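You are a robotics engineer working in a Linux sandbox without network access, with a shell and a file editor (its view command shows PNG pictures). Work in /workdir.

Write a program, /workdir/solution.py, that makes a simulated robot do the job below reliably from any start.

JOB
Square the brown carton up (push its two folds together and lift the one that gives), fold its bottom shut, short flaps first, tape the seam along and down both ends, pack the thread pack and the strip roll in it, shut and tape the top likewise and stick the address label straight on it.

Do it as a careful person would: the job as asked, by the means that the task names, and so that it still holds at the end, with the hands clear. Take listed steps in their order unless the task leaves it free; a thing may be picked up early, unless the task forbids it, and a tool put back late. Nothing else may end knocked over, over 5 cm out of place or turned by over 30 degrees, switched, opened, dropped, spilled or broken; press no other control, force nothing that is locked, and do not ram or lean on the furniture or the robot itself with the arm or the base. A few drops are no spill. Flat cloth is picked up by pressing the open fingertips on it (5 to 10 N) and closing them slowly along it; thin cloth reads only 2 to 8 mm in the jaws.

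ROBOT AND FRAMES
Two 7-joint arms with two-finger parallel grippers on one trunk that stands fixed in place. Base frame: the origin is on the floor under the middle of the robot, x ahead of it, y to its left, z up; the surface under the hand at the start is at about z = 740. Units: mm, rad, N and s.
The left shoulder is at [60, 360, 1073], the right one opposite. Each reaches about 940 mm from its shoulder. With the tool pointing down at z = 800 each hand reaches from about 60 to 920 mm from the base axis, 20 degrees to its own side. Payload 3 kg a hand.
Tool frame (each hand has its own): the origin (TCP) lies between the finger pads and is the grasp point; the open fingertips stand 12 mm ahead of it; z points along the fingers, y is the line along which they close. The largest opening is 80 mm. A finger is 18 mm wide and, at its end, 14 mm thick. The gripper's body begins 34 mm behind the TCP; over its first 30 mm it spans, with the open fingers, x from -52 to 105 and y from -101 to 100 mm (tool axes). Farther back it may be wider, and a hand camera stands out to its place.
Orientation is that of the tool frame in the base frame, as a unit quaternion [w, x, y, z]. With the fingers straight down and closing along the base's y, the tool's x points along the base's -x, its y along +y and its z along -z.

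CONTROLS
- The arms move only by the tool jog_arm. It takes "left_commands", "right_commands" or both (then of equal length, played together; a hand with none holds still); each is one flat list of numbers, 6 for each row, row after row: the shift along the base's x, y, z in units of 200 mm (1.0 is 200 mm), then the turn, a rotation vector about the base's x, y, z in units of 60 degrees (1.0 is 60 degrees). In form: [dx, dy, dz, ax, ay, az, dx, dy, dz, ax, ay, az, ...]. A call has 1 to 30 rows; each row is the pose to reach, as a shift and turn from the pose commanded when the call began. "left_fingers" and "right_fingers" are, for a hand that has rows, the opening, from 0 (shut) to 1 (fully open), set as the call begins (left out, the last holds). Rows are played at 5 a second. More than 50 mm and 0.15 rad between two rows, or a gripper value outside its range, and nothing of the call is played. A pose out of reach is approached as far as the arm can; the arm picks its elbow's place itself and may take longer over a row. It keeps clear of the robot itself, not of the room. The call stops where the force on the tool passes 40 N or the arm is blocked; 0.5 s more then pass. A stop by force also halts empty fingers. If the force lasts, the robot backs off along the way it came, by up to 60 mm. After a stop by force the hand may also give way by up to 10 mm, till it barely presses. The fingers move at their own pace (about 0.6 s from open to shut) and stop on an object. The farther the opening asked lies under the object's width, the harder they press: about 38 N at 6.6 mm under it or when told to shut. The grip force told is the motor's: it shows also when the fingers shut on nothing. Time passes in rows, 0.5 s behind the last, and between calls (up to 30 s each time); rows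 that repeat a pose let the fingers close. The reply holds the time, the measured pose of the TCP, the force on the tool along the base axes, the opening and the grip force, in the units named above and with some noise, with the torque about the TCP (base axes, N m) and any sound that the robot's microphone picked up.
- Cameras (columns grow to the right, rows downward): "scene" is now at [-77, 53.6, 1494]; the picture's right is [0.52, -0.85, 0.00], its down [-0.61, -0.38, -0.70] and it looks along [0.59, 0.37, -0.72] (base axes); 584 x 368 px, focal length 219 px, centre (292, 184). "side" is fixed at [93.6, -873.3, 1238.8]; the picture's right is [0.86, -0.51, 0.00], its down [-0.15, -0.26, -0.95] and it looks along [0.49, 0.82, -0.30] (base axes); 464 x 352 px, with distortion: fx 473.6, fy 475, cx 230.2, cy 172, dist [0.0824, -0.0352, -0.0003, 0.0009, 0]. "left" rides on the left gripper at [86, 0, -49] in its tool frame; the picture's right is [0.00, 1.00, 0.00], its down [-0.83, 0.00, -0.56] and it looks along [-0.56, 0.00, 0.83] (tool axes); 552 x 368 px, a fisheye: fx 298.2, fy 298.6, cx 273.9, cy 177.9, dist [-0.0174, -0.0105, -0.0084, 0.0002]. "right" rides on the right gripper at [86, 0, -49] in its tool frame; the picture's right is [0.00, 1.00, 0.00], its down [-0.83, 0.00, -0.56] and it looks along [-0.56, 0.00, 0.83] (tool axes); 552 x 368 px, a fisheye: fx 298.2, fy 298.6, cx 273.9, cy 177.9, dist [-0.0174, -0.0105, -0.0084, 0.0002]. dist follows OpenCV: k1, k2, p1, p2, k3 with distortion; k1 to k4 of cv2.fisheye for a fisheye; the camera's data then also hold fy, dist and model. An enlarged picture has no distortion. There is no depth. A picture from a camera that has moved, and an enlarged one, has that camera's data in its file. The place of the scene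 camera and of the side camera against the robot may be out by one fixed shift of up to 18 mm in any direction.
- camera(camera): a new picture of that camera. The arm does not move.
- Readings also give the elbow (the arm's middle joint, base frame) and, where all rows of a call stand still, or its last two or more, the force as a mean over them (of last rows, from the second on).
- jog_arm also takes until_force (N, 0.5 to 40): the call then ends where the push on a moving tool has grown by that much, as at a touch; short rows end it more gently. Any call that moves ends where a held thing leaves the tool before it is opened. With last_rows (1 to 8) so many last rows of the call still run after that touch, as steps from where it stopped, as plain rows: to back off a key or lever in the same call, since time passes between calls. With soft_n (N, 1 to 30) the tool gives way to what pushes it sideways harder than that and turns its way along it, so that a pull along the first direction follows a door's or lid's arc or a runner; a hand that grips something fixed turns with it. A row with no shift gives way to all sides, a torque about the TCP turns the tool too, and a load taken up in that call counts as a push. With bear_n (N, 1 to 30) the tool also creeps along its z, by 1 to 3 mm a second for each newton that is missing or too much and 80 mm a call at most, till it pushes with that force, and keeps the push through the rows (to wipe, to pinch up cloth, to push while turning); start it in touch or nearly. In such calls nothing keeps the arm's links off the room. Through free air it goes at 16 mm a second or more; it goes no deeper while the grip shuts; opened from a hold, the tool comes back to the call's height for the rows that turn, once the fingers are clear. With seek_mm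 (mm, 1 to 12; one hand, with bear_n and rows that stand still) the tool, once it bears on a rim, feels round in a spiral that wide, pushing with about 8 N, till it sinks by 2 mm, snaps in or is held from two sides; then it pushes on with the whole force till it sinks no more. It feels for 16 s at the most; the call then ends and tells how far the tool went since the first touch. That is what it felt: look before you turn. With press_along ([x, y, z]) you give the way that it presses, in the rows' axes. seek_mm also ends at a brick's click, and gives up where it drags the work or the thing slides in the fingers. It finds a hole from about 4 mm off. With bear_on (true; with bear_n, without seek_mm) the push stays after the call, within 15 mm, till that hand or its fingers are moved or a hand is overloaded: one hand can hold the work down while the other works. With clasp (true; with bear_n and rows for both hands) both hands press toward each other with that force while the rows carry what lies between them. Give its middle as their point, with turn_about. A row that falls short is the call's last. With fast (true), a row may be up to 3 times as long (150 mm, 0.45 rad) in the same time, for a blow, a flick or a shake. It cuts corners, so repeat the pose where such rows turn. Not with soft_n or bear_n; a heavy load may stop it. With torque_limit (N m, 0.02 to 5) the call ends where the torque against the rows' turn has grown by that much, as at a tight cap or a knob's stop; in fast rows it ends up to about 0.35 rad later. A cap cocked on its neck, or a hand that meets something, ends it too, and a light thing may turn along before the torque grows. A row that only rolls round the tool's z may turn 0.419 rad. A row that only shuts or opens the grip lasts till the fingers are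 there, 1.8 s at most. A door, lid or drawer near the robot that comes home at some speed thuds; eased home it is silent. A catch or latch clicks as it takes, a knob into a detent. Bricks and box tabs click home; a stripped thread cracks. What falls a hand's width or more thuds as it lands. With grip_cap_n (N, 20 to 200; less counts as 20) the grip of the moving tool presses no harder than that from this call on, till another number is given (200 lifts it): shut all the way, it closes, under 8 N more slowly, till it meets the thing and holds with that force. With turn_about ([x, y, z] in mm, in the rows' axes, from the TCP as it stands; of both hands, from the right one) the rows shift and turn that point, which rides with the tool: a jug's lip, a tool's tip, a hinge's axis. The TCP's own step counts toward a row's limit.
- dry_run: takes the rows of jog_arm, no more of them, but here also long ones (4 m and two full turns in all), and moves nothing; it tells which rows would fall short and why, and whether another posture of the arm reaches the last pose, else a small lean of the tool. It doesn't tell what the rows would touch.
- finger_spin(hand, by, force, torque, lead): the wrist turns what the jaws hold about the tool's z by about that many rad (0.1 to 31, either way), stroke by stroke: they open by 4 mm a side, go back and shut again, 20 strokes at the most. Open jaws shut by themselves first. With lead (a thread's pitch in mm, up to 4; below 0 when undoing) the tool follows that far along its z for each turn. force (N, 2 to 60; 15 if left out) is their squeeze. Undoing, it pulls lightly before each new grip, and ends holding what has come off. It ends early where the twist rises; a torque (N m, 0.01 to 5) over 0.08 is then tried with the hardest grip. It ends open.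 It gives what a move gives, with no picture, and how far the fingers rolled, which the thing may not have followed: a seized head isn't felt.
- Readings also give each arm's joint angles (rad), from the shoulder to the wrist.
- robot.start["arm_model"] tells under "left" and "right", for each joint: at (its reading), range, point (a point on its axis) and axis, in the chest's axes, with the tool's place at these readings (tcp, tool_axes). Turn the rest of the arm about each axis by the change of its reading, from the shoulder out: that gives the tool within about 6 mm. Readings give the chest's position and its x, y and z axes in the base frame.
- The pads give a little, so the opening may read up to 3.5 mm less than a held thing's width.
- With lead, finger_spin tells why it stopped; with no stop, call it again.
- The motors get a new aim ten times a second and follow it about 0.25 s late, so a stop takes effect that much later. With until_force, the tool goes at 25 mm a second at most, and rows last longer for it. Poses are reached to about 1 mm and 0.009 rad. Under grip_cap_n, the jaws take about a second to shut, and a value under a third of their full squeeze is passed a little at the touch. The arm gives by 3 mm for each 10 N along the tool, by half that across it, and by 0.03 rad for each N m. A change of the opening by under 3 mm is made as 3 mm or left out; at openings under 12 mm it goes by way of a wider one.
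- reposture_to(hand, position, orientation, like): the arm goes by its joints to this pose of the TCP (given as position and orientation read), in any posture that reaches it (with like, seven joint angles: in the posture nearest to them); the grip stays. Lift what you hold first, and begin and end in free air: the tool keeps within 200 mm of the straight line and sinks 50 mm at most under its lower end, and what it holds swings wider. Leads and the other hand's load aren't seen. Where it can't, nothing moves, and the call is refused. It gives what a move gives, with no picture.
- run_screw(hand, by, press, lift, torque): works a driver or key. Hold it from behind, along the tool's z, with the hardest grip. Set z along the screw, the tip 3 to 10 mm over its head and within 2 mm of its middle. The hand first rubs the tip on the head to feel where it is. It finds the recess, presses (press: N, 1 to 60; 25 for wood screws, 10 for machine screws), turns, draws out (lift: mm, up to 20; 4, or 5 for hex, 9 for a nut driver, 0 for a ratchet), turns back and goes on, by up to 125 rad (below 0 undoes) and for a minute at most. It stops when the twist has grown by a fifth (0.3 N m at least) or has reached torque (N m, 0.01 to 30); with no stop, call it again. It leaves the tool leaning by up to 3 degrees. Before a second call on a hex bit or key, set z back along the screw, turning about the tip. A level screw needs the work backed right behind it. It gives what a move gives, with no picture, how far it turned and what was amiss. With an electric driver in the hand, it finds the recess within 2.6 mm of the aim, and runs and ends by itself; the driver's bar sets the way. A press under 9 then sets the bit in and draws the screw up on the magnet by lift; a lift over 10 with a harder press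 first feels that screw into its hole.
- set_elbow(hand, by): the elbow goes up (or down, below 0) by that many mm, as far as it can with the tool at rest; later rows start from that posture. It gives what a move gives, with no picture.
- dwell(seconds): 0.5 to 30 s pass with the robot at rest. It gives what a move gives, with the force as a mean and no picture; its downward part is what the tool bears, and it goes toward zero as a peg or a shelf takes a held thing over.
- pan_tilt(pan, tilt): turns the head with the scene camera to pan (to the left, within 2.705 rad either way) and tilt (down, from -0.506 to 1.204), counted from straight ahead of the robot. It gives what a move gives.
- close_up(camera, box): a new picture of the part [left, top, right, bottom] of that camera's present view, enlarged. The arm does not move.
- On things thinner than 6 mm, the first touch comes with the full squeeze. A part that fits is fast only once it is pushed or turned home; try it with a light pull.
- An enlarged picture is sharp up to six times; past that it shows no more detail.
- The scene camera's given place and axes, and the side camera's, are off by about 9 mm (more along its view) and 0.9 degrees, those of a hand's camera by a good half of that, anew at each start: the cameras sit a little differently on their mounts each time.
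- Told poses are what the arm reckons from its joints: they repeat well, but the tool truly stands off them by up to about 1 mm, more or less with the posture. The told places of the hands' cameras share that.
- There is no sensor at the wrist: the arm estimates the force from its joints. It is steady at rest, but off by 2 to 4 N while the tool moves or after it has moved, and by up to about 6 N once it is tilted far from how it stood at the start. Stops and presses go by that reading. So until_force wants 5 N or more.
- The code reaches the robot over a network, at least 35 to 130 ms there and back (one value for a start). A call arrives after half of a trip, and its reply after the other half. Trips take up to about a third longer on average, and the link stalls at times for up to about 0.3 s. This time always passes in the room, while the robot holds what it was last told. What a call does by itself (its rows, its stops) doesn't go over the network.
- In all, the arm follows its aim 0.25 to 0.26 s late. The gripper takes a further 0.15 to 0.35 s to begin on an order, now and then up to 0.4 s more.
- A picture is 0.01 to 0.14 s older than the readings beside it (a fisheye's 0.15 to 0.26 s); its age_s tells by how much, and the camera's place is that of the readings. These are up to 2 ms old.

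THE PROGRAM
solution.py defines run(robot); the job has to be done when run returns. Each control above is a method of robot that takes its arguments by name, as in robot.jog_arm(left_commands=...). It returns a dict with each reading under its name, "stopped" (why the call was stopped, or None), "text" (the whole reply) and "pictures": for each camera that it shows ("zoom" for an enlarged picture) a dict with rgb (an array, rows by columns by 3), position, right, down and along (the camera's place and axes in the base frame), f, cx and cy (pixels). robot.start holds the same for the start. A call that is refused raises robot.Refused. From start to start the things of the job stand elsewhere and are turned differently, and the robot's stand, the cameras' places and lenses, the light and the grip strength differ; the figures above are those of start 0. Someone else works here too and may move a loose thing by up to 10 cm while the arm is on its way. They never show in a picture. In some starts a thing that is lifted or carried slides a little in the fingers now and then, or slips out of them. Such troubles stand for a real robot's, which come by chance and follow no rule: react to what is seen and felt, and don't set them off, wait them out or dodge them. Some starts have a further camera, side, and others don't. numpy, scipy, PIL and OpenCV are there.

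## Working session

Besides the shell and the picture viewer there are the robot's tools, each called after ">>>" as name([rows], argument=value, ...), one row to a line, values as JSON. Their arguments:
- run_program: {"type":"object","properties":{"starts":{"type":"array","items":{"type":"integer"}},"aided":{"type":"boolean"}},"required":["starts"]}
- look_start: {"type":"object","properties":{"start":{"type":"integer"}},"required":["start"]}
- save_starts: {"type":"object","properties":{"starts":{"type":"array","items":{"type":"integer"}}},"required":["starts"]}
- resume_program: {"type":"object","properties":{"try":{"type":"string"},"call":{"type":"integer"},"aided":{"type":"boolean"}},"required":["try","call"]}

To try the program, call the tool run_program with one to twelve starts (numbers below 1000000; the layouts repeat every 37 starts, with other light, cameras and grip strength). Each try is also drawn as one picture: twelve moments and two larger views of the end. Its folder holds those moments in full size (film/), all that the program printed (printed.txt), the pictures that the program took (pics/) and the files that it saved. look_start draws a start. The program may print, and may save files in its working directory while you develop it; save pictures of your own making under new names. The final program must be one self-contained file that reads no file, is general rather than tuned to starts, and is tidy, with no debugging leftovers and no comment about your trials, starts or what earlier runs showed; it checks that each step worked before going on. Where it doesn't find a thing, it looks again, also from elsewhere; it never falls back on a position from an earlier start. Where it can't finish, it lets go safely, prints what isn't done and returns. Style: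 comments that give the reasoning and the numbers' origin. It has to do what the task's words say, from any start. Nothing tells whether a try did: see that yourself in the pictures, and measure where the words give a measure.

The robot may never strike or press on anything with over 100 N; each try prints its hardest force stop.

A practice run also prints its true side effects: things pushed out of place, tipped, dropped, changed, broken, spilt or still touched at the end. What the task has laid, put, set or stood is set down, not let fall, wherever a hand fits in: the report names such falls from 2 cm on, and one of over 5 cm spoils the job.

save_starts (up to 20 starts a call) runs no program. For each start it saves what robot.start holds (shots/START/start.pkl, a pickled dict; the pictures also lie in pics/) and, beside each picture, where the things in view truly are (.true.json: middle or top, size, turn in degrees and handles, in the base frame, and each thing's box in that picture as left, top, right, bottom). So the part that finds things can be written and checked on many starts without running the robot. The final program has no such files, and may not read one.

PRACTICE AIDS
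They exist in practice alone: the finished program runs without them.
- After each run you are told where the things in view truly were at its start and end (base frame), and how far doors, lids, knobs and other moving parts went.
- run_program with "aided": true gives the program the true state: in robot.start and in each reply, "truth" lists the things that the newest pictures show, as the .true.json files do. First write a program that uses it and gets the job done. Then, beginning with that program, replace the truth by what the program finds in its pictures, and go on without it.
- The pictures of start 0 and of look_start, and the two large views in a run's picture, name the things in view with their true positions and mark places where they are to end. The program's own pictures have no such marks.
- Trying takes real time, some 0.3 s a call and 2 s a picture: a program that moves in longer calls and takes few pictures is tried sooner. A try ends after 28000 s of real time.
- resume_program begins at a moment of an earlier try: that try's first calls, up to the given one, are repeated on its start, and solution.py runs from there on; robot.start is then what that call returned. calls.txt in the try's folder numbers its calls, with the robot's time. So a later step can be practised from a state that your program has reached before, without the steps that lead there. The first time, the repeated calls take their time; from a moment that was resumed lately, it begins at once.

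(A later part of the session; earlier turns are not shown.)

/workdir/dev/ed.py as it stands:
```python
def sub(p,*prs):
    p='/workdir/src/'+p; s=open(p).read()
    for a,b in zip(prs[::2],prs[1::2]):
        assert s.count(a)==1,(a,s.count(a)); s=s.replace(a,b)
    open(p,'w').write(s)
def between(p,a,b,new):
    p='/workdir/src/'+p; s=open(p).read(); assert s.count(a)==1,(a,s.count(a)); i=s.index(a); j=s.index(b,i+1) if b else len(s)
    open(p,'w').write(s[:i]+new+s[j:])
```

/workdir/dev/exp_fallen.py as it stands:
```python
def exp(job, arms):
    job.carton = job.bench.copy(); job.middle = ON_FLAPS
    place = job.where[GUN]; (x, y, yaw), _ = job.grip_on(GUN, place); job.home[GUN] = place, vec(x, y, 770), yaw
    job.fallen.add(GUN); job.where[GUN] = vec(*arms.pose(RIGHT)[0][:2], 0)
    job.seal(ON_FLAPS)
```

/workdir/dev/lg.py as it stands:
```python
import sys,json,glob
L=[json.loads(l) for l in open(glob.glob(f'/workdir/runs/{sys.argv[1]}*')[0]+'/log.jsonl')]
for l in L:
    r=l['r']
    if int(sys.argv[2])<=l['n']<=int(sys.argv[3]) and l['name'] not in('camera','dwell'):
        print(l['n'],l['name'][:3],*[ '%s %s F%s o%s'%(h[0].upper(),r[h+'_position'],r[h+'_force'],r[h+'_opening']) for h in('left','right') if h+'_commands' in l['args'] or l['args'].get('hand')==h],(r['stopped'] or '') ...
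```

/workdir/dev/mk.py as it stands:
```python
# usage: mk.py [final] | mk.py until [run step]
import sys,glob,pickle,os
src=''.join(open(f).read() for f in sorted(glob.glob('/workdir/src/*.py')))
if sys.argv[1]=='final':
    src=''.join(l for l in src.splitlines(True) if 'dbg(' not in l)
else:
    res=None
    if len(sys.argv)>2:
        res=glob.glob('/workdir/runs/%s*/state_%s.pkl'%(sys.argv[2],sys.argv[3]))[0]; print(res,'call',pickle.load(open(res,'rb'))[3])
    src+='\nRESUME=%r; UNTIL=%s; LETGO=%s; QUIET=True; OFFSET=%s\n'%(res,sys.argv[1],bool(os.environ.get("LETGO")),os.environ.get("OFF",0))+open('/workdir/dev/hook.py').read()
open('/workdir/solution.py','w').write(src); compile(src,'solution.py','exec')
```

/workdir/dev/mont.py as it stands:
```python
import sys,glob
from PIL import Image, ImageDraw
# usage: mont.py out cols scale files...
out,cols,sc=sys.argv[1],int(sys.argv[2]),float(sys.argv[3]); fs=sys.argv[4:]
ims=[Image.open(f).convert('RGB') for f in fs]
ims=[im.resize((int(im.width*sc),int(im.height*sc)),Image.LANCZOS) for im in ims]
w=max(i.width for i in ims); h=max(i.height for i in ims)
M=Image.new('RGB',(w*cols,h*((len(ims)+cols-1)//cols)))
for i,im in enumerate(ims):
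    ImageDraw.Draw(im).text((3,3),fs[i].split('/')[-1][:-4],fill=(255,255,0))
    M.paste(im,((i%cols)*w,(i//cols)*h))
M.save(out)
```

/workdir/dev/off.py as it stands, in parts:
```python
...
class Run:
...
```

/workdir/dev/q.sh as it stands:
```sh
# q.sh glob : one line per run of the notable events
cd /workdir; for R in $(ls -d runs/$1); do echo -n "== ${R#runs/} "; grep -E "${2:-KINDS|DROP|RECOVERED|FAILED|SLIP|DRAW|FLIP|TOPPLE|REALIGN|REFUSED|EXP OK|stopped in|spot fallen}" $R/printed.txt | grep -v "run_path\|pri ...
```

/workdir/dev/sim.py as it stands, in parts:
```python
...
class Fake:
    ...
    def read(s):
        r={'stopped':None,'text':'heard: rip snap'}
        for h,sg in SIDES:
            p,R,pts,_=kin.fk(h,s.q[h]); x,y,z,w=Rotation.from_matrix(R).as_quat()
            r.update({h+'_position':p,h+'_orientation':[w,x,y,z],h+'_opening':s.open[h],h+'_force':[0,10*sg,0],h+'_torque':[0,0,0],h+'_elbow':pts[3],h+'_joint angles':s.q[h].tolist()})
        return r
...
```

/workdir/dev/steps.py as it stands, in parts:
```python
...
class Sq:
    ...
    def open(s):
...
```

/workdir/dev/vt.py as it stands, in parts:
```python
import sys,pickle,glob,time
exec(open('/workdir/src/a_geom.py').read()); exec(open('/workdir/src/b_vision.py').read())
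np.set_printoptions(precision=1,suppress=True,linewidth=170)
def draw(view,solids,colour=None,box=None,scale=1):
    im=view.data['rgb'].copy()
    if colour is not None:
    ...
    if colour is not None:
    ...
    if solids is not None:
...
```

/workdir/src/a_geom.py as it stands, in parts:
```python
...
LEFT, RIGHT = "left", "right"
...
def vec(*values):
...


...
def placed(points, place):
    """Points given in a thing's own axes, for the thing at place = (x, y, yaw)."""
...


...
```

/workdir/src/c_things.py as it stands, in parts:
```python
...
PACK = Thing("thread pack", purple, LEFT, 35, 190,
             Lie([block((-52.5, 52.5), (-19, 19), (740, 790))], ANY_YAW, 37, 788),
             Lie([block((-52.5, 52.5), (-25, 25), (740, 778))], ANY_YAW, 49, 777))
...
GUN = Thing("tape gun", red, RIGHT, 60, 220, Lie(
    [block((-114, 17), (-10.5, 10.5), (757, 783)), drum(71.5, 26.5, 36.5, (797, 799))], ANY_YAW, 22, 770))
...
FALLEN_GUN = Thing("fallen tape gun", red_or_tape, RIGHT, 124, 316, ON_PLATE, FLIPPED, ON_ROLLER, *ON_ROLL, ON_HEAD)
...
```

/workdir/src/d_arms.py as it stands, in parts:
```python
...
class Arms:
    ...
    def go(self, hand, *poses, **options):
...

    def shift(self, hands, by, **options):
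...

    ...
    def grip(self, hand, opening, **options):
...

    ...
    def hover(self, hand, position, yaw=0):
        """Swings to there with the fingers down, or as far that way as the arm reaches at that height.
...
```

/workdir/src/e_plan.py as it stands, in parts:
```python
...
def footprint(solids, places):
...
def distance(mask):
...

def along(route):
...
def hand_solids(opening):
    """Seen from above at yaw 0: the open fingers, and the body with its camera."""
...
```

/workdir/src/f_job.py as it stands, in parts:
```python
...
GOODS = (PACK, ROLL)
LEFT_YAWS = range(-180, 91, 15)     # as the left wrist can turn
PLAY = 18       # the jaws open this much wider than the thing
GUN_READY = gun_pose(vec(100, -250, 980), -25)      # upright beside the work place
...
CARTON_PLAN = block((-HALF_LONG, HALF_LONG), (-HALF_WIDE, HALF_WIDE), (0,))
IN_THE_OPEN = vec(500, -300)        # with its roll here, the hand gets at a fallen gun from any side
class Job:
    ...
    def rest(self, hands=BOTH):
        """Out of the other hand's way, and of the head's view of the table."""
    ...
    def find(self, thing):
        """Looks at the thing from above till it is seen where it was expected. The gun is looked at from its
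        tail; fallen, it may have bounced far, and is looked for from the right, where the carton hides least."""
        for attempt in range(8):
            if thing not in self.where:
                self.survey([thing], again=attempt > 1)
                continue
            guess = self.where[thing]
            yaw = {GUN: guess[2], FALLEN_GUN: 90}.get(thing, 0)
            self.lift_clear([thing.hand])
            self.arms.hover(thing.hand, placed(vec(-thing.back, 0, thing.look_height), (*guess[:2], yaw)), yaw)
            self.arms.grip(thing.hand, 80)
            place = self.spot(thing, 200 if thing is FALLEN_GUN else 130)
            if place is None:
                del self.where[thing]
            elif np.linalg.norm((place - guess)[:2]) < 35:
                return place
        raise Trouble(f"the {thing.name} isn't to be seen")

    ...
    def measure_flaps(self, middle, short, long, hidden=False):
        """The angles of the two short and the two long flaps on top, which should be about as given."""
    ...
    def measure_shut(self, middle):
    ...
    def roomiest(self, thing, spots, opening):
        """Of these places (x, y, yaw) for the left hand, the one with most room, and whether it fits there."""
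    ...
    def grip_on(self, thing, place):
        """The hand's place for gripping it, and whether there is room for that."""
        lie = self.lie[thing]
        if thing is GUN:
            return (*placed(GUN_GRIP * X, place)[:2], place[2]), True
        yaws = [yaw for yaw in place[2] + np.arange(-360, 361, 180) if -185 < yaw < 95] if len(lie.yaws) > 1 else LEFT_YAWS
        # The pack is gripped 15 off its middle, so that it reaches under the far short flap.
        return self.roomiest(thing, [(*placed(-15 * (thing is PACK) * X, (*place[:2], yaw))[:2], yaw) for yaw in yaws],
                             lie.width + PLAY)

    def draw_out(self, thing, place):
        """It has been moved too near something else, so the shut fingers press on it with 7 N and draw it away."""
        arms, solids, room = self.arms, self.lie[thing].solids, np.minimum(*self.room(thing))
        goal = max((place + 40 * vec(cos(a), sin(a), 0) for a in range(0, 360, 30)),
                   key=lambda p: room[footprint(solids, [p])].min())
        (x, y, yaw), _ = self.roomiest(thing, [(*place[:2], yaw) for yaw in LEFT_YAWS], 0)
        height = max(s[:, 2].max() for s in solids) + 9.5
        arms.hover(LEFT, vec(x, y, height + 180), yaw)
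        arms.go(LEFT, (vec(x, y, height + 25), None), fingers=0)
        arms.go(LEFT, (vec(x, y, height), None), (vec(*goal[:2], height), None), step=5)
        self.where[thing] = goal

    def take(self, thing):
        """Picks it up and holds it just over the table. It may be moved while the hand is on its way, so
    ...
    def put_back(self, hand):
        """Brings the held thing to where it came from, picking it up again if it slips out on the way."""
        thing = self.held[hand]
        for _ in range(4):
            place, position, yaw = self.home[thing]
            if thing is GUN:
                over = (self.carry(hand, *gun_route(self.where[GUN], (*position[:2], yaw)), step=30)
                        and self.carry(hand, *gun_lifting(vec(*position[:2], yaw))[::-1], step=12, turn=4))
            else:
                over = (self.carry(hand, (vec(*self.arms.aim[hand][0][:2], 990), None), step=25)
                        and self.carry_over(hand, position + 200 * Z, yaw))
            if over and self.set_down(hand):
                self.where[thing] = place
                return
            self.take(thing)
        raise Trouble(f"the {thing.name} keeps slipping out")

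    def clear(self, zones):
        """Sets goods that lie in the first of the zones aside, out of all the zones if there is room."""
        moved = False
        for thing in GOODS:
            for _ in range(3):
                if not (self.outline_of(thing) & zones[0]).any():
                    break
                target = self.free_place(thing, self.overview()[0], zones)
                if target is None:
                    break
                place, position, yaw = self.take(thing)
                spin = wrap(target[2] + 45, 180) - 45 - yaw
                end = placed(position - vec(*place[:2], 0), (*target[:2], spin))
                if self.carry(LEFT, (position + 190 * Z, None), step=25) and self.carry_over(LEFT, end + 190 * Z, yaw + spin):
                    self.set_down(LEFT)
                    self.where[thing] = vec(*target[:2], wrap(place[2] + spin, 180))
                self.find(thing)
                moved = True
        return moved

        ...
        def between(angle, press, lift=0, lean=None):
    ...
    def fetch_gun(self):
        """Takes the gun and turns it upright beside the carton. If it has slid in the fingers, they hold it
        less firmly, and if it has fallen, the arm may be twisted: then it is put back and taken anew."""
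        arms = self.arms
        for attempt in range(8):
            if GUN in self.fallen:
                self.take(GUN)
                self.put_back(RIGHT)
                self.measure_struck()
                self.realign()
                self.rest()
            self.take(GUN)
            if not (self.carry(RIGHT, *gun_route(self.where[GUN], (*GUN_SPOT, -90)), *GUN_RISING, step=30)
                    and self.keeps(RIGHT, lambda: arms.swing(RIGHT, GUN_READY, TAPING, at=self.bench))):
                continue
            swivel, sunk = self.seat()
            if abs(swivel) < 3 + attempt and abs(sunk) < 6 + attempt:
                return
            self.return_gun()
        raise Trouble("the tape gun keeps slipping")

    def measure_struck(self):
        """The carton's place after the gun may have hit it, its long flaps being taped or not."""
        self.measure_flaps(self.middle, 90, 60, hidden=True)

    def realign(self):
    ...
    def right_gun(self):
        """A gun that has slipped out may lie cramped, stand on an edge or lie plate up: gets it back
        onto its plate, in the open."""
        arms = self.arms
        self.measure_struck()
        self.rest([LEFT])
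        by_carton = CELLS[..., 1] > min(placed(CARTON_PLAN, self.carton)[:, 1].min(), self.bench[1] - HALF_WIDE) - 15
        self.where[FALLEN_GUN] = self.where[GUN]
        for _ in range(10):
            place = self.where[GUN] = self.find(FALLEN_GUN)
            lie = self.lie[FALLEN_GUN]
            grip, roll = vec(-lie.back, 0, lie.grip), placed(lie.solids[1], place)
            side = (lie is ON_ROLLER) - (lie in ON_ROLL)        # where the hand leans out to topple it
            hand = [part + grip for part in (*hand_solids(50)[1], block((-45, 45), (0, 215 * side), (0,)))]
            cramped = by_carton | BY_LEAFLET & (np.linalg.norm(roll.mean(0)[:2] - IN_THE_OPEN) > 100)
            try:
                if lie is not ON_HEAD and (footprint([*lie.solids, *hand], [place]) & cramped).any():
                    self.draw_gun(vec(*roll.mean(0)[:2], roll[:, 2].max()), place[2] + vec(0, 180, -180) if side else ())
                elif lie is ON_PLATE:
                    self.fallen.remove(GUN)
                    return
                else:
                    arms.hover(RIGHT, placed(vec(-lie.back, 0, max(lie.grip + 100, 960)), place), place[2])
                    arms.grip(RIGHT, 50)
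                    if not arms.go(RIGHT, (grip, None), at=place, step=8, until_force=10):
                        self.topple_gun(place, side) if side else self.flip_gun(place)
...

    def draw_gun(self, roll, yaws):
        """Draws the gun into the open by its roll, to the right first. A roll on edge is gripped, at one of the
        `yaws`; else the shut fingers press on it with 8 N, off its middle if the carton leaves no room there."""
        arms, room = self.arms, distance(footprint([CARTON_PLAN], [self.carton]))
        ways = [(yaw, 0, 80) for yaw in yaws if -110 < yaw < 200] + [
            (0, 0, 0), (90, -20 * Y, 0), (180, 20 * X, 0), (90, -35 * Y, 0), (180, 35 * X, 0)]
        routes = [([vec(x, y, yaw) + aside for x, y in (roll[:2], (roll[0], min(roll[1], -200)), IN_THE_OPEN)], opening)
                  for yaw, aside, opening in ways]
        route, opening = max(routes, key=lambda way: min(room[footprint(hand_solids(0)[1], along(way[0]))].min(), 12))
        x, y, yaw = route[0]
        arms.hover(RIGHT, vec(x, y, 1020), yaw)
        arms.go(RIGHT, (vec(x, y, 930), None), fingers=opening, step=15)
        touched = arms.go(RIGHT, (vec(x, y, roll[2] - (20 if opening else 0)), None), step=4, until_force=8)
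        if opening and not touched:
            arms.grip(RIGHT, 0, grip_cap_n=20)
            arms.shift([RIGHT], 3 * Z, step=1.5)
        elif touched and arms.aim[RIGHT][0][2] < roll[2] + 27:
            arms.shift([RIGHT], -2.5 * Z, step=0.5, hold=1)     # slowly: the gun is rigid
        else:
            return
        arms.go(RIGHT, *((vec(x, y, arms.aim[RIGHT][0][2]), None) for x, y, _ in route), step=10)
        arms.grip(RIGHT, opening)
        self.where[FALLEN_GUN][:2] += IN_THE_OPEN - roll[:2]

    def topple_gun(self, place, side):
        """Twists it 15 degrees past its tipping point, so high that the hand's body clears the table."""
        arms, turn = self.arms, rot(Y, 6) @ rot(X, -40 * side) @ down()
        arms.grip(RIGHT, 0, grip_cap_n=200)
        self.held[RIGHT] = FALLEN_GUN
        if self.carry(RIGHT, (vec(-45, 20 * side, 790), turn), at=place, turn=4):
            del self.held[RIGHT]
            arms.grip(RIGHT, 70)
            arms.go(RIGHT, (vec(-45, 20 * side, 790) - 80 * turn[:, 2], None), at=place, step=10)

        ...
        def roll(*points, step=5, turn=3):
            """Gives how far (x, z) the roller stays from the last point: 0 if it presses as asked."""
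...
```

```bash
cd /workdir; sh dev/q.sh "118_*" "" 1100; grep -H " label \[" runs/118_*/printed.txt | cut -c1-90
```

```text
== 118_start1999  #77 SLIP left [672 251 978] [-0 0 -1] after 7 s|

== 118_start2001  #272 jog_arm heard: snap, thud | stopped in row 12 (left hand): the force on the tool passed its limit at 40 N | #274 SLIP right [ 655 59 1072 ] [0 1 0] after 41 s| #293 G [834 151 130 ] lie0 tiltNone| #297 G [836 150 130 ] lie0 tiltNone| #303 G [835 149 130 ] lie0 tiltNone| #309 G [837 148 130 ] lie0 tiltNone| #315 G [836 150 130 ] lie0 tiltNone| #321 G [835 149 130 ] lie0 tiltNone| #327 G [837 148 130 ] lie0 tiltNone| #333 G [836 150 130 ] lie0 tiltNone| #339 G [835 149 130 ] lie0 tiltNone| #345 G [837 148 130 ] lie0 tiltNone| #351 G [836 150 130 ] lie0 tiltNone|FAILED tape the bottom the tape gun doesn't get back onto its plate @ 353|

== 118_start2004 
== 118_start2005  #412 jog_arm heard: thud | stopped in row 8 (left hand): the held thing left the tool| #414 SLIP left [620 341 991] [ 0 0 -1] after 6 s|

== 118_start2007 
== 118_start2010 
== 118_start2012 
== 118_start2015 
== 118_start2018 
== 118_start2023  #422 DRAW thread pack [652 192 -89] | #430 DRAW thread pack [633 158 -89] | #438 DRAW thread pack [652 128 -89] | #446 DRAW thread pack [651 92 -89] |

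== 118_start2025 
== 118_start2031 
runs/118_start1999/printed.txt:  #5 survey address label [893. 246.   5.] 0.6719775 
runs/118_start1999/printed.txt:  #47 spot address label [890.2 236.9   2.8] lie0 tiltNone 
runs/118_start1999/printed.txt:  #564 spot address label [889.7 237.3   2.9] lie0 tiltNone
runs/118_start1999/printed.txt:  #568 spot address label [893.6 238.3   2.3] lie0 tiltNone
runs/118_start1999/printed.txt:  #618 label [5.6 1.8 0.5] 1.0 
runs/118_start2001/printed.txt:  #5 survey address label [923. 333. -25.] 0.7485161 
runs/118_start2001/printed.txt:  #47 spot address label [918.7 322.9 -21.9] lie0 tiltNone 
runs/118_start2004/printed.txt:  #5 survey address label [824. 390. -10.] 0.8140304 
runs/118_start2004/printed.txt:  #47 spot address label [808.9 401.4 -13.4] lie0 tiltNone 
runs/118_start2004/printed.txt:  #514 spot address label [807.2 400.9 -13.6] lie0 tiltNone
runs/118_start2004/printed.txt:  #518 spot address label [809.8 401.9 -13.6] lie0 tiltNone
runs/118_start2004/printed.txt:  #568 label [3.  1.5 0.7] 1.0 
runs/118_start2005/printed.txt:  #5 survey address label [845. 264. -10.] 0.7301723 
runs/118_start2005/printed.txt:  #47 spot address label [879.8 262.6  -8.8] lie0 tiltNone 
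runs/118_start2005/printed.txt:  #617 spot address label [881.8 262.3  -8.9] lie0 tiltNone
runs/118_start2005/printed.txt:  #621 spot address label [882.6 262.5  -9.6] lie0 tiltNone
runs/118_start2005/printed.txt:  #671 label [ 0.5  0.9 -0.2] 1.0 
runs/118_start2007/printed.txt:  #5 survey address label [863. 342. -15.] 0.80737936 
runs/118_start2007/printed.txt:  #47 spot address label [848.2 317.8 -17.6] lie0 tiltNone 
runs/118_start2007/printed.txt:  #508 spot address label [847.1 318.  -17.5] lie0 tiltNone
runs/118_start2007/printed.txt:  #512 spot address label [846.8 319.8 -17.8] lie0 tiltNone
runs/118_start2007/printed.txt:  #562 label [ 1.1  1.7 -0.6] 1.0 
runs/118_start2010/printed.txt:  #5 survey address label [902. 318. -25.] 0.78087217 
runs/118_start2010/printed.txt:  #47 spot address label [897.6 324.2 -22.2] lie0 tiltNone 
runs/118_start2010/printed.txt:  #540 spot address label [896.6 324.7 -22.5] lie0 tiltNone
runs/118_start2010/printed.txt:  #544 spot address label [902.8 323.5 -22.3] lie0 tiltNone
runs/118_start2010/printed.txt:  #594 label [ 1.5  1.7 -0.7] 1.0 
runs/118_start2012/printed.txt:  #5 survey address label [821. 255.  25.] 0.82196087 
runs/118_start2012/printed.txt:  #51 spot address label [788.6 268.4  26.2] lie0 tiltNone 
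runs/118_start2012/printed.txt:  #55 spot address label [788.5 268.3  26.3] lie0 tiltNone 
runs/118_start2012/printed.txt:  #593 spot address label [789.1 268.1  26.2] lie0 tiltNone
runs/118_start2012/printed.txt:  #597 spot address label [790.6 268.1  26.2] lie0 tiltNone
runs/118_start2012/printed.txt:  #647 label [ 0.4  0.7 -0.3] 1.0 
runs/118_start2015/printed.txt:  #5 survey address label [764. 237.  15.] 0.8909622 
runs/118_start2015/printed.txt:  #47 spot address label [774.8 248.6  15.1] lie0 tiltNone 
runs/118_start2015/printed.txt:  #556 spot address label [778.3 249.6  14.8] lie0 tiltNone
runs/118_start2015/printed.txt:  #560 spot address label [778.2 250.9  14.7] lie0 tiltNone
runs/118_start2015/printed.txt:  #610 label [-0.2  0.4  0.1] 1.0 
runs/118_start2018/printed.txt:  #5 survey address label [755. 297. -10.] 0.7727048 
runs/118_start2018/printed.txt:  #47 spot address label [731.8 291.9  -9.4] lie0 tiltNone 
runs/118_start2018/printed.txt:  #598 spot address label [732.2 292.1  -9.6] lie0 tiltNone
runs/118_start2018/printed.txt:  #602 spot address label [734.7 292.6 -10.1] lie0 tiltNone
runs/118_start2018/printed.txt:  #652 label [ 2.4  2.6 -0.3] 1.0 
runs/118_start2023/printed.txt:  #5 survey address label [758. 252.  35.] 0.8731495 
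runs/118_start2023/printed.txt:  #47 spot address label [766.  256.4  32.6] lie0 tiltNone 
runs/118_start2023/printed.txt:  #625 spot address label [764.2 256.   32.5] lie0 tiltNone
runs/118_start2023/printed.txt:  #629 spot address label [763.8 255.9  32.4] lie0 tiltNone
runs/118_start2023/printed.txt:  #679 label [ 0.6  1.7 -0.2] 1.0 
runs/118_start2025/printed.txt:  #5 survey address label [746. 252.  -5.] 0.83779156 
runs/118_start2025/printed.txt:  #47 spot address label [732.3 255.7  -3.1] lie0 tiltNone 
runs/118_start2025/printed.txt:  #567 spot address label [731.7 257.   -3. ] lie0 tiltNone
runs/118_start2025/printed.txt:  #571 spot address label [734.8 256.7  -3.6] lie0 tiltNone
runs/118_start2025/printed.txt:  #621 label [ 2.   1.  -0.1] 1.0 
runs/118_start2031/printed.txt:  #5 survey address label [803. 351.  20.] 0.8743031 
runs/118_start2031/printed.txt:  #47 spot address label [788.5 353.8  19.4] lie0 tiltNone 
runs/118_start2031/printed.txt:  #547 spot address label [787.8 354.2  19.2] lie0 tiltNone
runs/118_start2031/printed.txt:  #551 spot address label [788.5 356.2  19.1] lie0 tiltNone
runs/118_start2031/printed.txt:  #601 label [5.1 3.6 1.3] 1.0 
```

```bash
cd /workdir; python3 dev/lg.py 118_start2001 262 300; grep -n "roll (\|seat\|hold" runs/118_start2001/printed.txt | cut -c1-200; python3 - <<'E'
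exec(open('/workdir/dev/off.py').read())
R=Run('118_start2001'); ns=[n for n in R.pic if 262<n<300]; print([(n,R.pic[n][1]) for n in ns])
os.system('python3 dev/mont.py /tmp/m.png 2 1 '+' '.join(R.pic[n][0]+'.png' for n in (ns[0],ns[1],ns[-2],ns[-1])))
E
python3 -c "
from PIL import Image
print(Image.open('/workdir/runs/118_start1999/film.png').size)"
```

```text
262 jog L [385.1, 56.9, 923.7] F[-1.5, 1.1, 9.7] o68.9 
263 jog L [385.0, 56.0, 915.7] F[-1.3, 2.4, 19.4] o68.2 
266 jog R [667.9, 59.5, 1120.2] F[0.4, -0.3, -3.3] o22.0 
267 jog R [667.5, 59.2, 1010.7] F[0.8, -0.2, -3.0] o22.0 
268 jog R [665.3, 58.5, 1007.9] F[4.4, 0.1, -3.7] o22.0 
269 jog R [663.1, 58.0, 1008.6] F[9.4, 0.9, -3.5] o22.0 
270 jog R [662.3, 57.4, 1047.4] F[7.9, 0.9, -3.3] o22.0 
271 jog R [662.1, 58.4, 1047.0] F[4.4, -1.5, -3.6] o22.0 
272 jog R [655.5, 59.0, 1072.2] F[1.2, 1.2, -0.1] o0.0 stopped in row 12 (left hand): the force on the tool passed 
273 jog R [655.5, 59.0, 1072.0] F[1.2, 1.3, -0.1] o0.0 
275 jog L [385.3, 55.6, 943.5] F[2.2, 1.3, 0.6] o69.3 
276 jog L [384.8, 55.8, 1001.1] F[0.0, -0.5, -1.2] o69.1 
277 rep L [490.3, 288.3, 1033.5] F[1.1, 0.1, -0.8] o69.1 
278 rep L [399.5, 360.0, 1079.7] F[1.0, 0.6, -1.1] o69.1 
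279 rep L [400.0, 359.7, 1079.9] F[0.8, 0.5, 0.0] o69.1 
280 rep R [399.8, -359.6, 1080.4] F[2.4, 1.6, 0.2] o0.0 
281 jog L [400.1, 359.9, 1102.0] F[0.5, 1.1, -0.6] o69.1 R [400.0, -359.6, 1102.1] F[1.6, -0.2, 0.4] o0.0 
282 rep L [451.4, 211.7, 1201.8] F[0.9, 0.3, 1.1] o69.1 
283 rep R [451.0, -95.7, 1201.6] F[1.6, -0.7, 0.1] o0.0 
284 jog L [451.3, 171.6, 1202.1] F[1.0, 1.0, 0.6] o80.1 R [451.1, -56.0, 1201.9] F[1.4, -0.1, 0.5] o79.9 
289 rep L [400.0, 360.1, 1080.1] F[1.1, -0.3, 0.5] o80.1 
290 rep R [656.0, -65.1, 1109.8] F[1.7, 2.4, 0.2] o79.9 
291 jog R [655.7, -64.8, 1109.9] F[1.9, 3.3, 0.7] o79.9 
294 rep R [717.7, -31.0, 1109.4] F[1.0, 1.2, 0.4] o79.9 
295 jog R [717.5, -31.2, 1110.0] F[1.1, 1.5, 0.3] o79.9 
298 rep R [663.2, 107.2, 1020.5] F[3.1, -2.0, 0.9] o79.9 
299 jog R [688.9, 126.8, 997.9] F[1.0, 1.6, 1.3] o0.0 
300 rep R [718.1, -32.5, 1109.5] F[2.0, 2.0, -0.1] o0.0 
45:  #259 seat [-1.3 -0.1  0.2 -0.6] 0.76 
46:  #263 hold [-1.3  2.4 19.4] 
47:  #265 seat [-1.4  0.1  0.2 -0.8] 0.81 
48:  #266 roll (133.0, 60, -15) [-1.3  1.5  0.1] shift 4.0 L 172.0 [ 0.4 -0.3 -3.3] 0.02 22.0 0 
49:  #267 roll (119.0, -42, -20) [-0.2  0.4 -0.3] shift 4.0 L 172.0 [ 0.8 -0.2 -3. ] -0.1 22.0 0 
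50:  #268 roll (112.0, -42, -22) [-3.8 -0.3  2.5] shift 4.0 L 172.0 [ 4.4  0.1 -3.7] -0.43 22.0 1 
51:  #269 roll (112.0, -42, -22) [-0.3 -0.9  1.9] shift 0.2 L 172.0 [ 9.4  0.9 -3.5] -0.91 22.0 1 
52:  #270 roll (112.0, np.float64(-2.6), -22) [-1.4 -1.2  1.7] shift -0.0 L 172.0 [ 7.9  0.9 -3.3] -1.12 22.0 1 
53:  #271 roll (112.0, -3, -22) [-1.7 -1.2  1.8] shift -0.0 L 172.0 [ 4.4 -1.5 -3.6] -0.46 22.0 1 
[(265, 'right'), (286, 'left'), (288, 'right'), (293, 'right'), (297, 'right')]
(1280, 1000)
```

View /tmp/m.png

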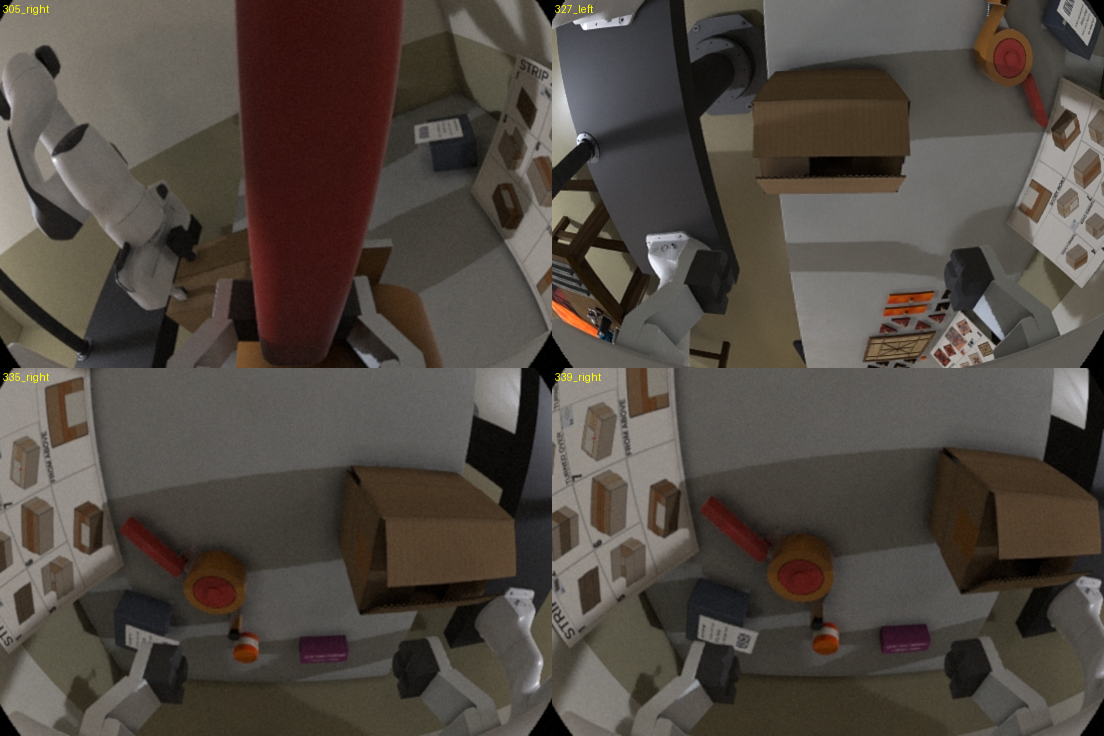

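```bash
cd /workdir; python3 - <<'E'
exec(open('dev/ed.py').read())
between('f_job.py',"    def draw_gun(self, roll, yaws):","    def topple_gun(",'''    def draw_gun(self, roll, yaws):
        """Draws the gun by its roll between carton and leaflet into the open; from beyond the right hand's reach,
        the left one draws it half way. A roll on edge is gripped, at one of the `yaws`; else the shut fingers
        press on it with 8 N, off its middle if the carton leaves no room there."""
        arms, room = self.arms, distance(footprint([CARTON_PLAN], [self.carton]))
        stops = [roll[:2], np.minimum(roll[:2], (670, 0)), np.minimum(roll[:2], (670, -200)), IN_THE_OPEN]
        hand, stops = (LEFT, stops[:2]) if roll[1] > 30 and np.hypot(roll[0] - 60, roll[1] + 360) > 770 else (RIGHT, stops)
        ways = [(yaw, 0, 80) for yaw in yaws] + [(0, 0, 0)] + [
            (yaw, off * way, 0) for off in (20, 35) for yaw, way in ((90, -Y), (180, X), (-180, X))]
        route, opening = max((([vec(*stop, yaw) + aside for stop in stops], opening)
                              for yaw, aside, opening in ways if WRIST[hand][0] < yaw < WRIST[hand][1]),
                             key=lambda way: min(room[footprint(hand_solids(0)[1], along(way[0]))].min(), 12))
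        x, y, yaw = route[0]
        if hand == LEFT:
            self.rest([RIGHT])
        arms.hover(hand, vec(x, y, 1020), yaw)
        arms.go(hand, (vec(x, y, 930), None), fingers=opening, step=15)
        touched = arms.go(hand, (vec(x, y, roll[2] - (20 if opening else 0)), None), step=4, until_force=8)
        if opening and not touched:
            arms.grip(hand, 0, grip_cap_n=20)
            arms.shift([hand], 3 * Z, step=1.5)
        elif touched and arms.aim[hand][0][2] < roll[2] + 27:
            arms.shift([hand], -2.5 * Z, step=0.5, hold=1)     # slowly: the gun is rigid
        else:
            return
        arms.go(hand, *((vec(x, y, arms.aim[hand][0][2]), None) for x, y, _ in route), step=10)
        arms.grip(hand, opening)
        self.where[FALLEN_GUN][:2] += stops[-1] - roll[:2]

''')
sub('f_job.py',"place[2] + vec(0, 180, -180) if side else ())","place[2] + np.arange(-360, 181, 180) if side else ())",
"""        self.measure_struck()
        self.rest([LEFT])
        by_carton""","""        self.measure_struck()
        self.fallen.update(GOODS)       # it may have knocked them over
        by_carton""",
"""        for _ in range(10):
            place = self.where[GUN] = self.find(FALLEN_GUN)
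""","""        for _ in range(10):
            self.rest([LEFT])
            place = self.where[GUN] = self.find(FALLEN_GUN)
""",
"LEFT_YAWS = range(-180, 91, 15)     # as the left wrist can turn\n","WRIST = {LEFT: (-185, 95), RIGHT: (-110, 200)}      # the yaws that each hand can take, fingers down\nLEFT_YAWS = range(-180, 91, 15)\n",
"if -185 < yaw < 95] if len(lie.yaws) > 1 else LEFT_YAWS","if WRIST[LEFT][0] < yaw < WRIST[LEFT][1]]",
"""        # The pack is gripped 15 off its middle, so that it reaches under the far short flap.
        return self.roomiest(thing, [(*placed(-15 * (thing is PACK) * X, (*place[:2], yaw))[:2], yaw) for yaw in yaws],
                             lie.width + PLAY)
""","""        # The pack is gripped 15 off its middle, so that it reaches under the far short flap.
        return self.roomiest(thing, [(*placed(-15 * (thing is PACK) * X, (*place[:2], yaw))[:2], yaw)
                                     for yaw in (yaws if len(lie.yaws) > 1 else LEFT_YAWS)], lie.width + PLAY)
""",
"""                   key=lambda p: room[footprint(solids, [p])].min())
""","""                   key=lambda p: room[footprint(solids, [p])].min() * (1 + 3 * self.grip_on(thing, p)[1]))
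""")
E
python3 dev/multi.py 4 118_start2001:279 < dev/exp_fallen.py; ls runs/118_start2001/*.pkl
```

```text
runs/118_start2001/aims.pkl
runs/118_start2001/state_0.pkl
runs/118_start2001/state_1.pkl
runs/118_start2001/state_2.pkl
runs/118_start2001/state_3.pkl
runs/118_start2001/state_4.pkl
runs/118_start2001/state_5.pkl
```

>>> resume_program(try="118_start2001", call=279, aided=true)

```text
start 2001: the program ran to its end; ended at 1312 s after 411 calls; force stops 1, the hardest at 40 N; side effects: none; picture: runs/119_start2001/film.png
truly, at the start (base frame, mm): brown carton middle [644.0, 91.0, 742.0], turned -67.0 degrees; thread pack middle [578.0, 353.0, 765.0], turned 93.0 degrees; brown carton inside top [608.0, 76.0, 813.0], turned -67.0 degrees; strip roll middle [729.0, 386.0, 765.0], turned -108.0 degrees; address label middle [921.0, 322.0, 815.0], turned -112.0 degrees; brown carton back bottom flap middle [624.0, -69.0, 751.0], turned to 0.0 degrees (shut 90.0, open 0.0); brown carton right bottom flap middle [640.0, -96.0, 744.0], turned to -0.0 degrees (shut 90.0, open 0.0); brown carton back wall middle [699.0, -38.0, 751.0], turned to 178.0 degrees (shut 90.0, open 0.0); brown carton front bottom flap middle [569.0, 59.0, 742.0], turned to 0.0 degrees (shut 90.0, open 0.0); brown carton right wall middle [711.0, -65.0, 744.0], turned to 2.0 degrees (shut 90.0, open 0.0); brown carton left bottom flap middle [561.0, 88.0, 748.0], turned to 0.0 degrees (shut 90.0, open 0.0); brown carton left wall middle [632.0, 119.0, 748.0], turned to 2.0 degrees (shut 90.0, open 0.0); brown carton back top flap middle [774.0, -6.0, 751.0], turned to 0.0 degrees (shut 90.0, open 0.0); brown carton right top flap middle [782.0, -35.0, 744.0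], turned to -0.0 degrees (shut 90.0, open 0.0); red tape gun middle [716.0, -335.0, 769.0], turned 18.0 degrees; brown carton front top flap middle [719.0, 123.0, 742.0], turned to 0.0 degrees (shut 90.0, open 0.0)
truly, at the end (base frame, mm): brown carton middle [445.0, 142.0, 856.0], turned -175.0 degrees; thread pack middle [556.0, 396.0, 765.0], turned 180.0 degrees; brown carton inside top [452.0, 70.0, 896.0], turned -175.0 degrees; strip roll middle [729.0, 386.0, 765.0], turned -108.0 degrees; address label middle [921.0, 322.0, 815.0], turned -112.0 degrees; brown carton front bottom flap middle [449.0, 106.0, 902.0], turned to 90.4 degrees (shut 90.0, open 0.0); brown carton back bottom flap middle [451.0, 34.0, 902.0], turned to 90.5 degrees (shut 90.0, open 0.0); brown carton left bottom flap middle [515.0, 77.0, 897.0], turned to 91.8 degrees (shut 90.0, open 0.0); brown carton back wall middle [454.0, -2.0, 856.0], turned to 92.0 degrees (shut 90.0, open 0.0); brown carton right bottom flap middle [384.0, 63.0, 895.0], turned to 95.2 degrees (shut 90.0, open 0.0); brown carton left wall middle [551.0, 79.0, 856.0], turned to 88.0 degrees (shut 90.0, open 0.0); brown carton right wall middle [348.0, 60.0, 856.0], turned to 88.0 degrees (shut 90.0, open 0.0); brown carton front top flap middle [445.0, 141.0, 775.0], turned to 0.6 degrees (shut 90.0, open 0.0); brown carton back top flap middle [454.0, -1.0, 775.0], turned to 0.6 degrees (shut 90.0, open 0.0); brown carton left top flap middle [550.0, 79.0, 779.0], turned to 1.4 degrees (shut 90.0, open 0.0); brown carton right top flap middle [348.0, 61.0, 779.0], turned to 0.0 degrees (shut 90.0, open 0.0)
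truly, parts that move: brown carton back bottom flap turns from 90 (shut) to 0 (open) degrees: 0 at the start, -0.2 to 90.6 on the way, 90.5 at the end; brown carton right bottom flap turns from 90 (shut) to 0 (open) degrees: -0 at the start, -0 to 170.3 on the way, 95.2 at the end; brown carton back wall turns from 90 (shut) to 0 (open) degrees: 178 at the start, 45.5 to 178 on the way, 92 at the end; brown carton front bottom flap turns from 90 (shut) to 0 (open) degrees: 0 at the start, 0 to 90.4 on the way, 90.4 at the end; brown carton right wall turns from 90 (shut) to 0 (open) degrees: 2 at the start, 2 to 134.5 on the way, 88 at the end; brown carton left bottom flap turns from 90 (shut) to 0 (open) degrees: 0 at the start, 0 to 161.9 on the way, 91.8 at the end; brown carton left wall turns from 90 (shut) to 0 (open) degrees: 2 at the start, 2 to 134.5 on the way, 88 at the end; brown carton back top flap turns from 90 (shut) to 0 (open) degrees: 0 at the start, 0 to 1.5 on the way, 0.6 at the end
                                                                                                                                                                                                                                                                                                                                                                                                                                                                                                                                                                                                                                                                                                                                                                                                                                                                                                                                                                                                                                                                                                                                                                                                                                                                                                                                                                                                                                 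                                                                                                                                                                                                                                                                                                                                                                                                                                                                                                                                                                                                                                                                                                                                                                                                                                                                                                                                                                                                                                                                                                                                                               END
```

```bash
cd /workdir; r=$(ls runs | tail -1); grep -v '^ *$' runs/$r/printed.txt | cut -c1-130 | grep -v "^  File\|^    \| roll (" 
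```

```text
  #289 measured [451.7  56.8   0.8  90.   90.   52.   49.9] 0.73 found [ 0.3  2.2 -0.8] || C [451.0, 130.0, 856.0] y-179.0 t90 bbf
  #294 spot fallen tape gun [834.9 151.  130. ] lie0 tiltNone share 0.73 
  #298 spot fallen tape gun [836.9 147.  130. ] lie0 tilt0 share 0.73 err [ 0.9 -4.9  0. ]
  #306 DRAW [770.8 186.9 794. ] [1.4 0.9 0.5]
  #312 spot fallen tape gun [735.1 -34.9 130. ] lie0 tilt0 share 0.73 err [-1.2 -1.1 -1. ]
  #320 DRAW [669.   5. 794.] [7.1 2.6 6.8]
  #326 spot fallen tape gun [ 568.1 -337.9  130. ] lie0 tilt0 share 0.73 err [-1.2 -0.1 -1. ]
  #330 spot tape gun [ 570.5 -338.6  130.9] lie0 tilt0 share 0.96 err [ 1.3 -0.9 -0.1]
  #334 spot tape gun [ 571.  -339.   131.1] lie0 tilt0 share 0.94 err [ 1.8 -1.2  0.1]
  #351 measured [451.7  56.5   0.9  90.   90.   52.4  50.5] 0.74 found [-1.  -0.8 -0.1] || C [451.0, 130.0, 856.0] y-179.0 t90 bbf
  #357 spot tape gun [ 686.3 -365.    18.7] lie0 tilt0 share 0.95 err [-0.7 -1.2 -0.3]
  #361 spot tape gun [ 685.6 -365.3   18.7] lie0 tilt0 share 0.96 err [-1.3 -1.6 -0.3]
  #369 seat [-1.2  0.1  0.6 -1. ] 0.77 || C [451.0, 130.0, 856.0] y-179.0 t90 bbf:53 bw:90 fbf:53 ftf:0 lbf:91 ltf:0 lw:89 rbf:95 
  #373 hold [-2.7  0.7 18.4] || C [451.0, 130.0, 856.0] y-179.0 t90
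  #375 seat [-1.4 -0.2  0.2 -0.7] 0.79 || C [451.0, 130.0, 856.0] y-179.0 t90 bbf:90 btf:0 bw:90 fbf:90 ftf:0 lbf:91 lw:89 rbf:95 
  #377 jog_arm heard: thud | stopped in row 7 (right hand): the held thing left the tool; the commanded pose is now the measured o
  #379 SLIP right [ 666.1   60.1 1063.2] [-0.  1.  0.] after 32.7 s
  #393 measured [451.4  55.7   1.2  90.   90.   51.5  54.1] 0.74 found [-0.7 -0.2 -0.3] || C [450.0, 128.0, 856.0] y-179.0 t90 bbf
  #398 spot fallen tape gun [875.1  98.1 170. ] lie4 tilt90 share 0.74 err [ 0.6  0.3 -2. ]
  #402 spot fallen tape gun [874.1 100.1 170. ] lie4 tilt90 share 0.74 err [-0.4  2.3 -2. ]
  #409 DRAW [802.2 112.8 846. ] [4.3 0.5 1.7]
  #415 spot fallen tape gun [782.9 -19.7 170. ] lie3 tilt90 share 0.74 err [ 3.3 -0.5 -2. ]
  #419 spot fallen tape gun [781.9 -17.7 170. ] lie3 tilt90 share 0.74 err [ 2.3  1.5 -2. ]
  #427 DRAW [706.   -4.3 845.7] [3.4 0.4 0.2]
  #433 spot fallen tape gun [ 574.9 -317.4  170. ] lie3 tilt90 share 0.74 err [ 1.4 -2.2 -2. ]
  #440 TOPPLE
  #446 spot fallen tape gun [ 591.9 -270.4  130. ] lie0 tilt0 share 0.74 err [-0.1 -2.3  0. ]
  #450 spot fallen tape gun [ 590.9 -271.4  130. ] lie0 tilt0 share 0.74 err [-1.1 -3.3  0. ]
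  #454 spot tape gun [ 592.4 -269.7  130.4] lie0 tilt0 share 0.96 err [ 0.3 -1.6  0.4]
  #458 spot tape gun [ 593.4 -270.3  130.7] lie0 tilt0 share 0.91 err [ 1.4 -2.2  0.7]
  #462 jog_arm stopped in row 6 (right hand): the held thing left the tool; the commanded pose is now the measured one
  #464 SLIP right [ 499.8 -249.8  800.5] [-0.  0. -1.] after 6.4 s
  #472 measured [450.7  55.4   1.1  90.   90.   50.5  59. ] 0.67 found [-0.3  2.3  0.1] || C [450.0, 128.0, 856.0] y-179.0 t90 bbf
  #477 spot fallen tape gun [ 507.8 -265.8  125. ] lie0 tilt0 share 0.67 err [ 0.9 -2.7  0. ]
  #481 spot tape gun [ 508.  -263.7  125.1] lie0 tilt0 share 0.94 err [ 1.1 -0.5  0.1]
  #485 spot tape gun [ 508.6 -264.4  125.2] lie0 tilt0 share 0.88 err [ 1.8 -1.2  0.2]
  #490 jog_arm stopped in row 15 (right hand): the held thing left the tool; the commanded pose is now the measured one
  #492 SLIP right [ 672.4 -353.9  884.8] [-0.5 -0.2 -0.8] after 13.7 s
  #500 measured [450.5  56.1   1.   90.   90.   51.2  58.9] 0.69 found [ 2.3 -1.6  0.1] || C [450.0, 128.0, 856.0] y-179.0 t90 bbf
  #505 spot fallen tape gun [ 650.4 -426.9   25. ] lie0 tilt0 share 0.69 err [ 0.5 -2.3 -2. ]
  #509 spot fallen tape gun [ 649.4 -427.9   25. ] lie0 tilt0 share 0.69 err [-0.5 -3.3 -2. ]
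  #513 spot tape gun [ 649.3 -426.4   26.9] lie0 tilt0 share 0.99 err [-0.6 -1.8 -0.1]
  #517 spot tape gun [ 648.8 -426.9   26.9] lie0 tilt0 share 0.97 err [-1.1 -2.4 -0.1]
  #534 measured [450.5  55.7   1.1  90.   90.   51.4  59. ] 0.70 found [ 2.  -0.7 -0. ] || C [450.0, 128.0, 856.0] y-179.0 t90 bbf
  #540 spot tape gun [ 684.9 -365.    18.7] lie0 tilt0 share 0.95 err [-0.3 -0.3  0.7]
  #544 spot tape gun [ 684.4 -365.3   18.5] lie0 tilt0 share 0.96 err [-0.8 -0.6  0.5]
  #552 seat [-1.2  0.1  0.6 -0.9] 0.76 || C [450.0, 128.0, 856.0] y-179.0 t90 bbf:53 bw:92 fbf:53 ftf:0 lbf:91 ltf:1 lw:88 rbf:95 
  #556 hold [-0.6 -0.4 19. ] || C [450.0, 129.0, 856.0] y-179.0 t90
  #558 seat [-1.4  0.   0.2 -0.8] 0.81 || C [450.0, 129.0, 856.0] y-179.0 t90 bbf:90 btf:1 bw:92 fbf:90 ftf:0 lbf:91 lw:88 rbf:95 
  #578 hold [-2.5 -1.1 16.3] || C [450.0, 128.0, 856.0] y-179.0 t90
  #586 jog_arm heard: snap
  #592 jog_arm heard: thud | stopped in row 15 (right hand): the held thing left the tool; the commanded pose is now the measured 
  #594 SLIP right [ 575.4 -115.  1138.8] [-0.  1. -0.] after 102.1 s
  #602 measured [450.   69.3   5.   90.   90.   56.5  64.9] 0.63 found [2.5 0.5 1.1] || C [445.0, 142.0, 856.0] y-175.0 t90 bbf:90
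  #607 spot fallen tape gun [682.4 -11.  195. ] lie0 tilt0 share 0.63 err [-0.3 -0.5  1. ]
  #611 spot fallen tape gun [681.4 -12.  195. ] lie0 tilt0 share 0.63 err [-1.3 -1.5  1. ]
  #619 DRAW [617.4 -55.  794. ] [6.3 3.9 8.4]
  #625 spot fallen tape gun [ 563. -258.  195.] lie0 tilt0 share 0.63 err [-2.6 -5.4  1. ]
  #629 spot tape gun [ 566.4 -252.1  194. ] lie0 tilt0 share 0.94 err [ 0.7  0.4 -0. ]
  #633 spot tape gun [ 568.7 -251.2  194. ] lie0 tilt0 share 0.86 err [3.1 1.3 0. ]
  #638 jog_arm stopped in row 8 (right hand): the held thing left the tool; the commanded pose is now the measured one
  #640 SLIP right [ 513.1 -234.8  889.9] [-0.4 -0.4 -0.8] after 11.2 s
  #648 measured [450.2  69.4   5.   90.   90.   61.6  65.5] 0.66 found [ 1.8 -1.1 -0.1] || C [445.0, 142.0, 856.0] y-175.0 t90 bbf
  #653 spot fallen tape gun [ 533.1 -286.8   60. ] lie0 tilt0 share 0.66 err [ 0.8 -0.2 -2. ]
  #657 spot fallen tape gun [ 532.1 -287.8   60. ] lie0 tilt0 share 0.66 err [-0.2 -1.2 -2. ]
  #661 spot tape gun [ 532.7 -288.8   61.8] lie0 tilt0 share 0.96 err [ 0.5 -2.2 -0.2]
  #665 spot tape gun [ 532.3 -289.5   62. ] lie0 tilt0 share 0.94 err [-0. -3.  0.]
  #684 measured [450.2  69.2   5.1] 0.65 found [-1.   2.2 -0.1] || C [445.0, 142.0, 856.0] y-175.0 t90 bbf:90 btf:0 bw:92 fbf:90 f
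  #687 tape [[17 16 16 15 15 15 15 15 15 16 16 16 16 17 17 18 18 18 18 19]] ||
  #687 tape [[14 13 11 11 11 11 12 13 12 11 10]] ||
  #689 tape [[18 19 18 18 21 20 18 16 20 16 17 18 18 19 20 17 19 21 18 20]] ||
  #689 tape [[21 19 15 15 14 13 15 17 17 18 17]] ||
EXP OK
```

```bash
cd /workdir; for r in runs/102_*; do echo $r $(head -c 110 $r/printed.txt); done; grep -l "SLIP right" runs/0[6-9]*/printed.txt | sed 's/.*start//; s/\/.*//' | sort -n | uniq | tr '\n' ' '
python3 - <<'E'
exec(open('dev/ed.py').read())
sub('f_job.py','''        self.measure_flaps(self.middle, 90, 60, hidden=True)
''','''        try:
            self.measure_flaps(self.middle, 90, 55, hidden=True)
        except Trouble:
            self.measure_shut(self.middle)
''',
"""        thing = self.held[hand]
        for _ in range(4):""","""        thing = self.held[hand]
        for _ in range(TRIES):""",
"""            for _ in range(3):
                if not (self.outline_of""","""            for _ in range(TRIES):
                if not (self.outline_of""",
"""        for _ in range(4):
            _, position, _ = self.take(thing)""","""        for _ in range(TRIES):
            _, position, _ = self.take(thing)""",
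"""        for attempt in range(8):
            if GUN in self.fallen:""","""        for attempt in range(TRIES):
            if GUN in self.fallen:""",
"""        for attempt in range(8):
            if thing is GUN and GUN""","""        for attempt in range(TRIES):
            if thing is GUN and GUN""",
"""        for _ in range(4):
            self.rest()
            self.fetch_gun()""","""        for _ in range(TRIES):
            self.rest()
            self.fetch_gun()""",
"""        for _ in range(10):
            self.rest([LEFT])""","""        for _ in range(TRIES):
            self.rest([LEFT])""",
"PLAY = 18 ","TRIES = 10      # for each step in which a thing may slip out or be moved\nPLAY = 18 ")
E
python3 dev/mk.py 12
```

```text
runs/102_start1001 The carton is packed, taped and labelled.
runs/102_start1003 Stopped: the fallen tape gun isn't to be seen. Not done: tape the bottom; turn the carton upright; spread the
runs/102_start1004 Stopped: the right hand doesn't reach its pose. Not done: tape the top; stick the label on. The right hand can
runs/102_start1007 Stopped: stopped in row 13 (left hand): the force on the tool passed its limit at 40 N (the readings are from
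runs/102_start1010 The carton is packed, taped and labelled.
runs/102_start1014 The carton is packed, taped and labelled.
runs/102_start1017 Stopped: the roller is caught at the carton's edge. Not done: tape the bottom; turn the carton upright; spread
runs/102_start1020 Stopped: stopped in row 5 (right hand): the force on the tool passed its limit at 57 N (the readings are from
runs/102_start1023 Stopped: the tape gun can't be picked up. Not done: tape the top; stick the label on.
runs/102_start1028 The carton is packed, taped and labelled.
runs/102_start1031 The carton is packed, taped and labelled.
runs/102_start999 The carton is packed, taped and labelled.
2 13 14 18 26 32 
```

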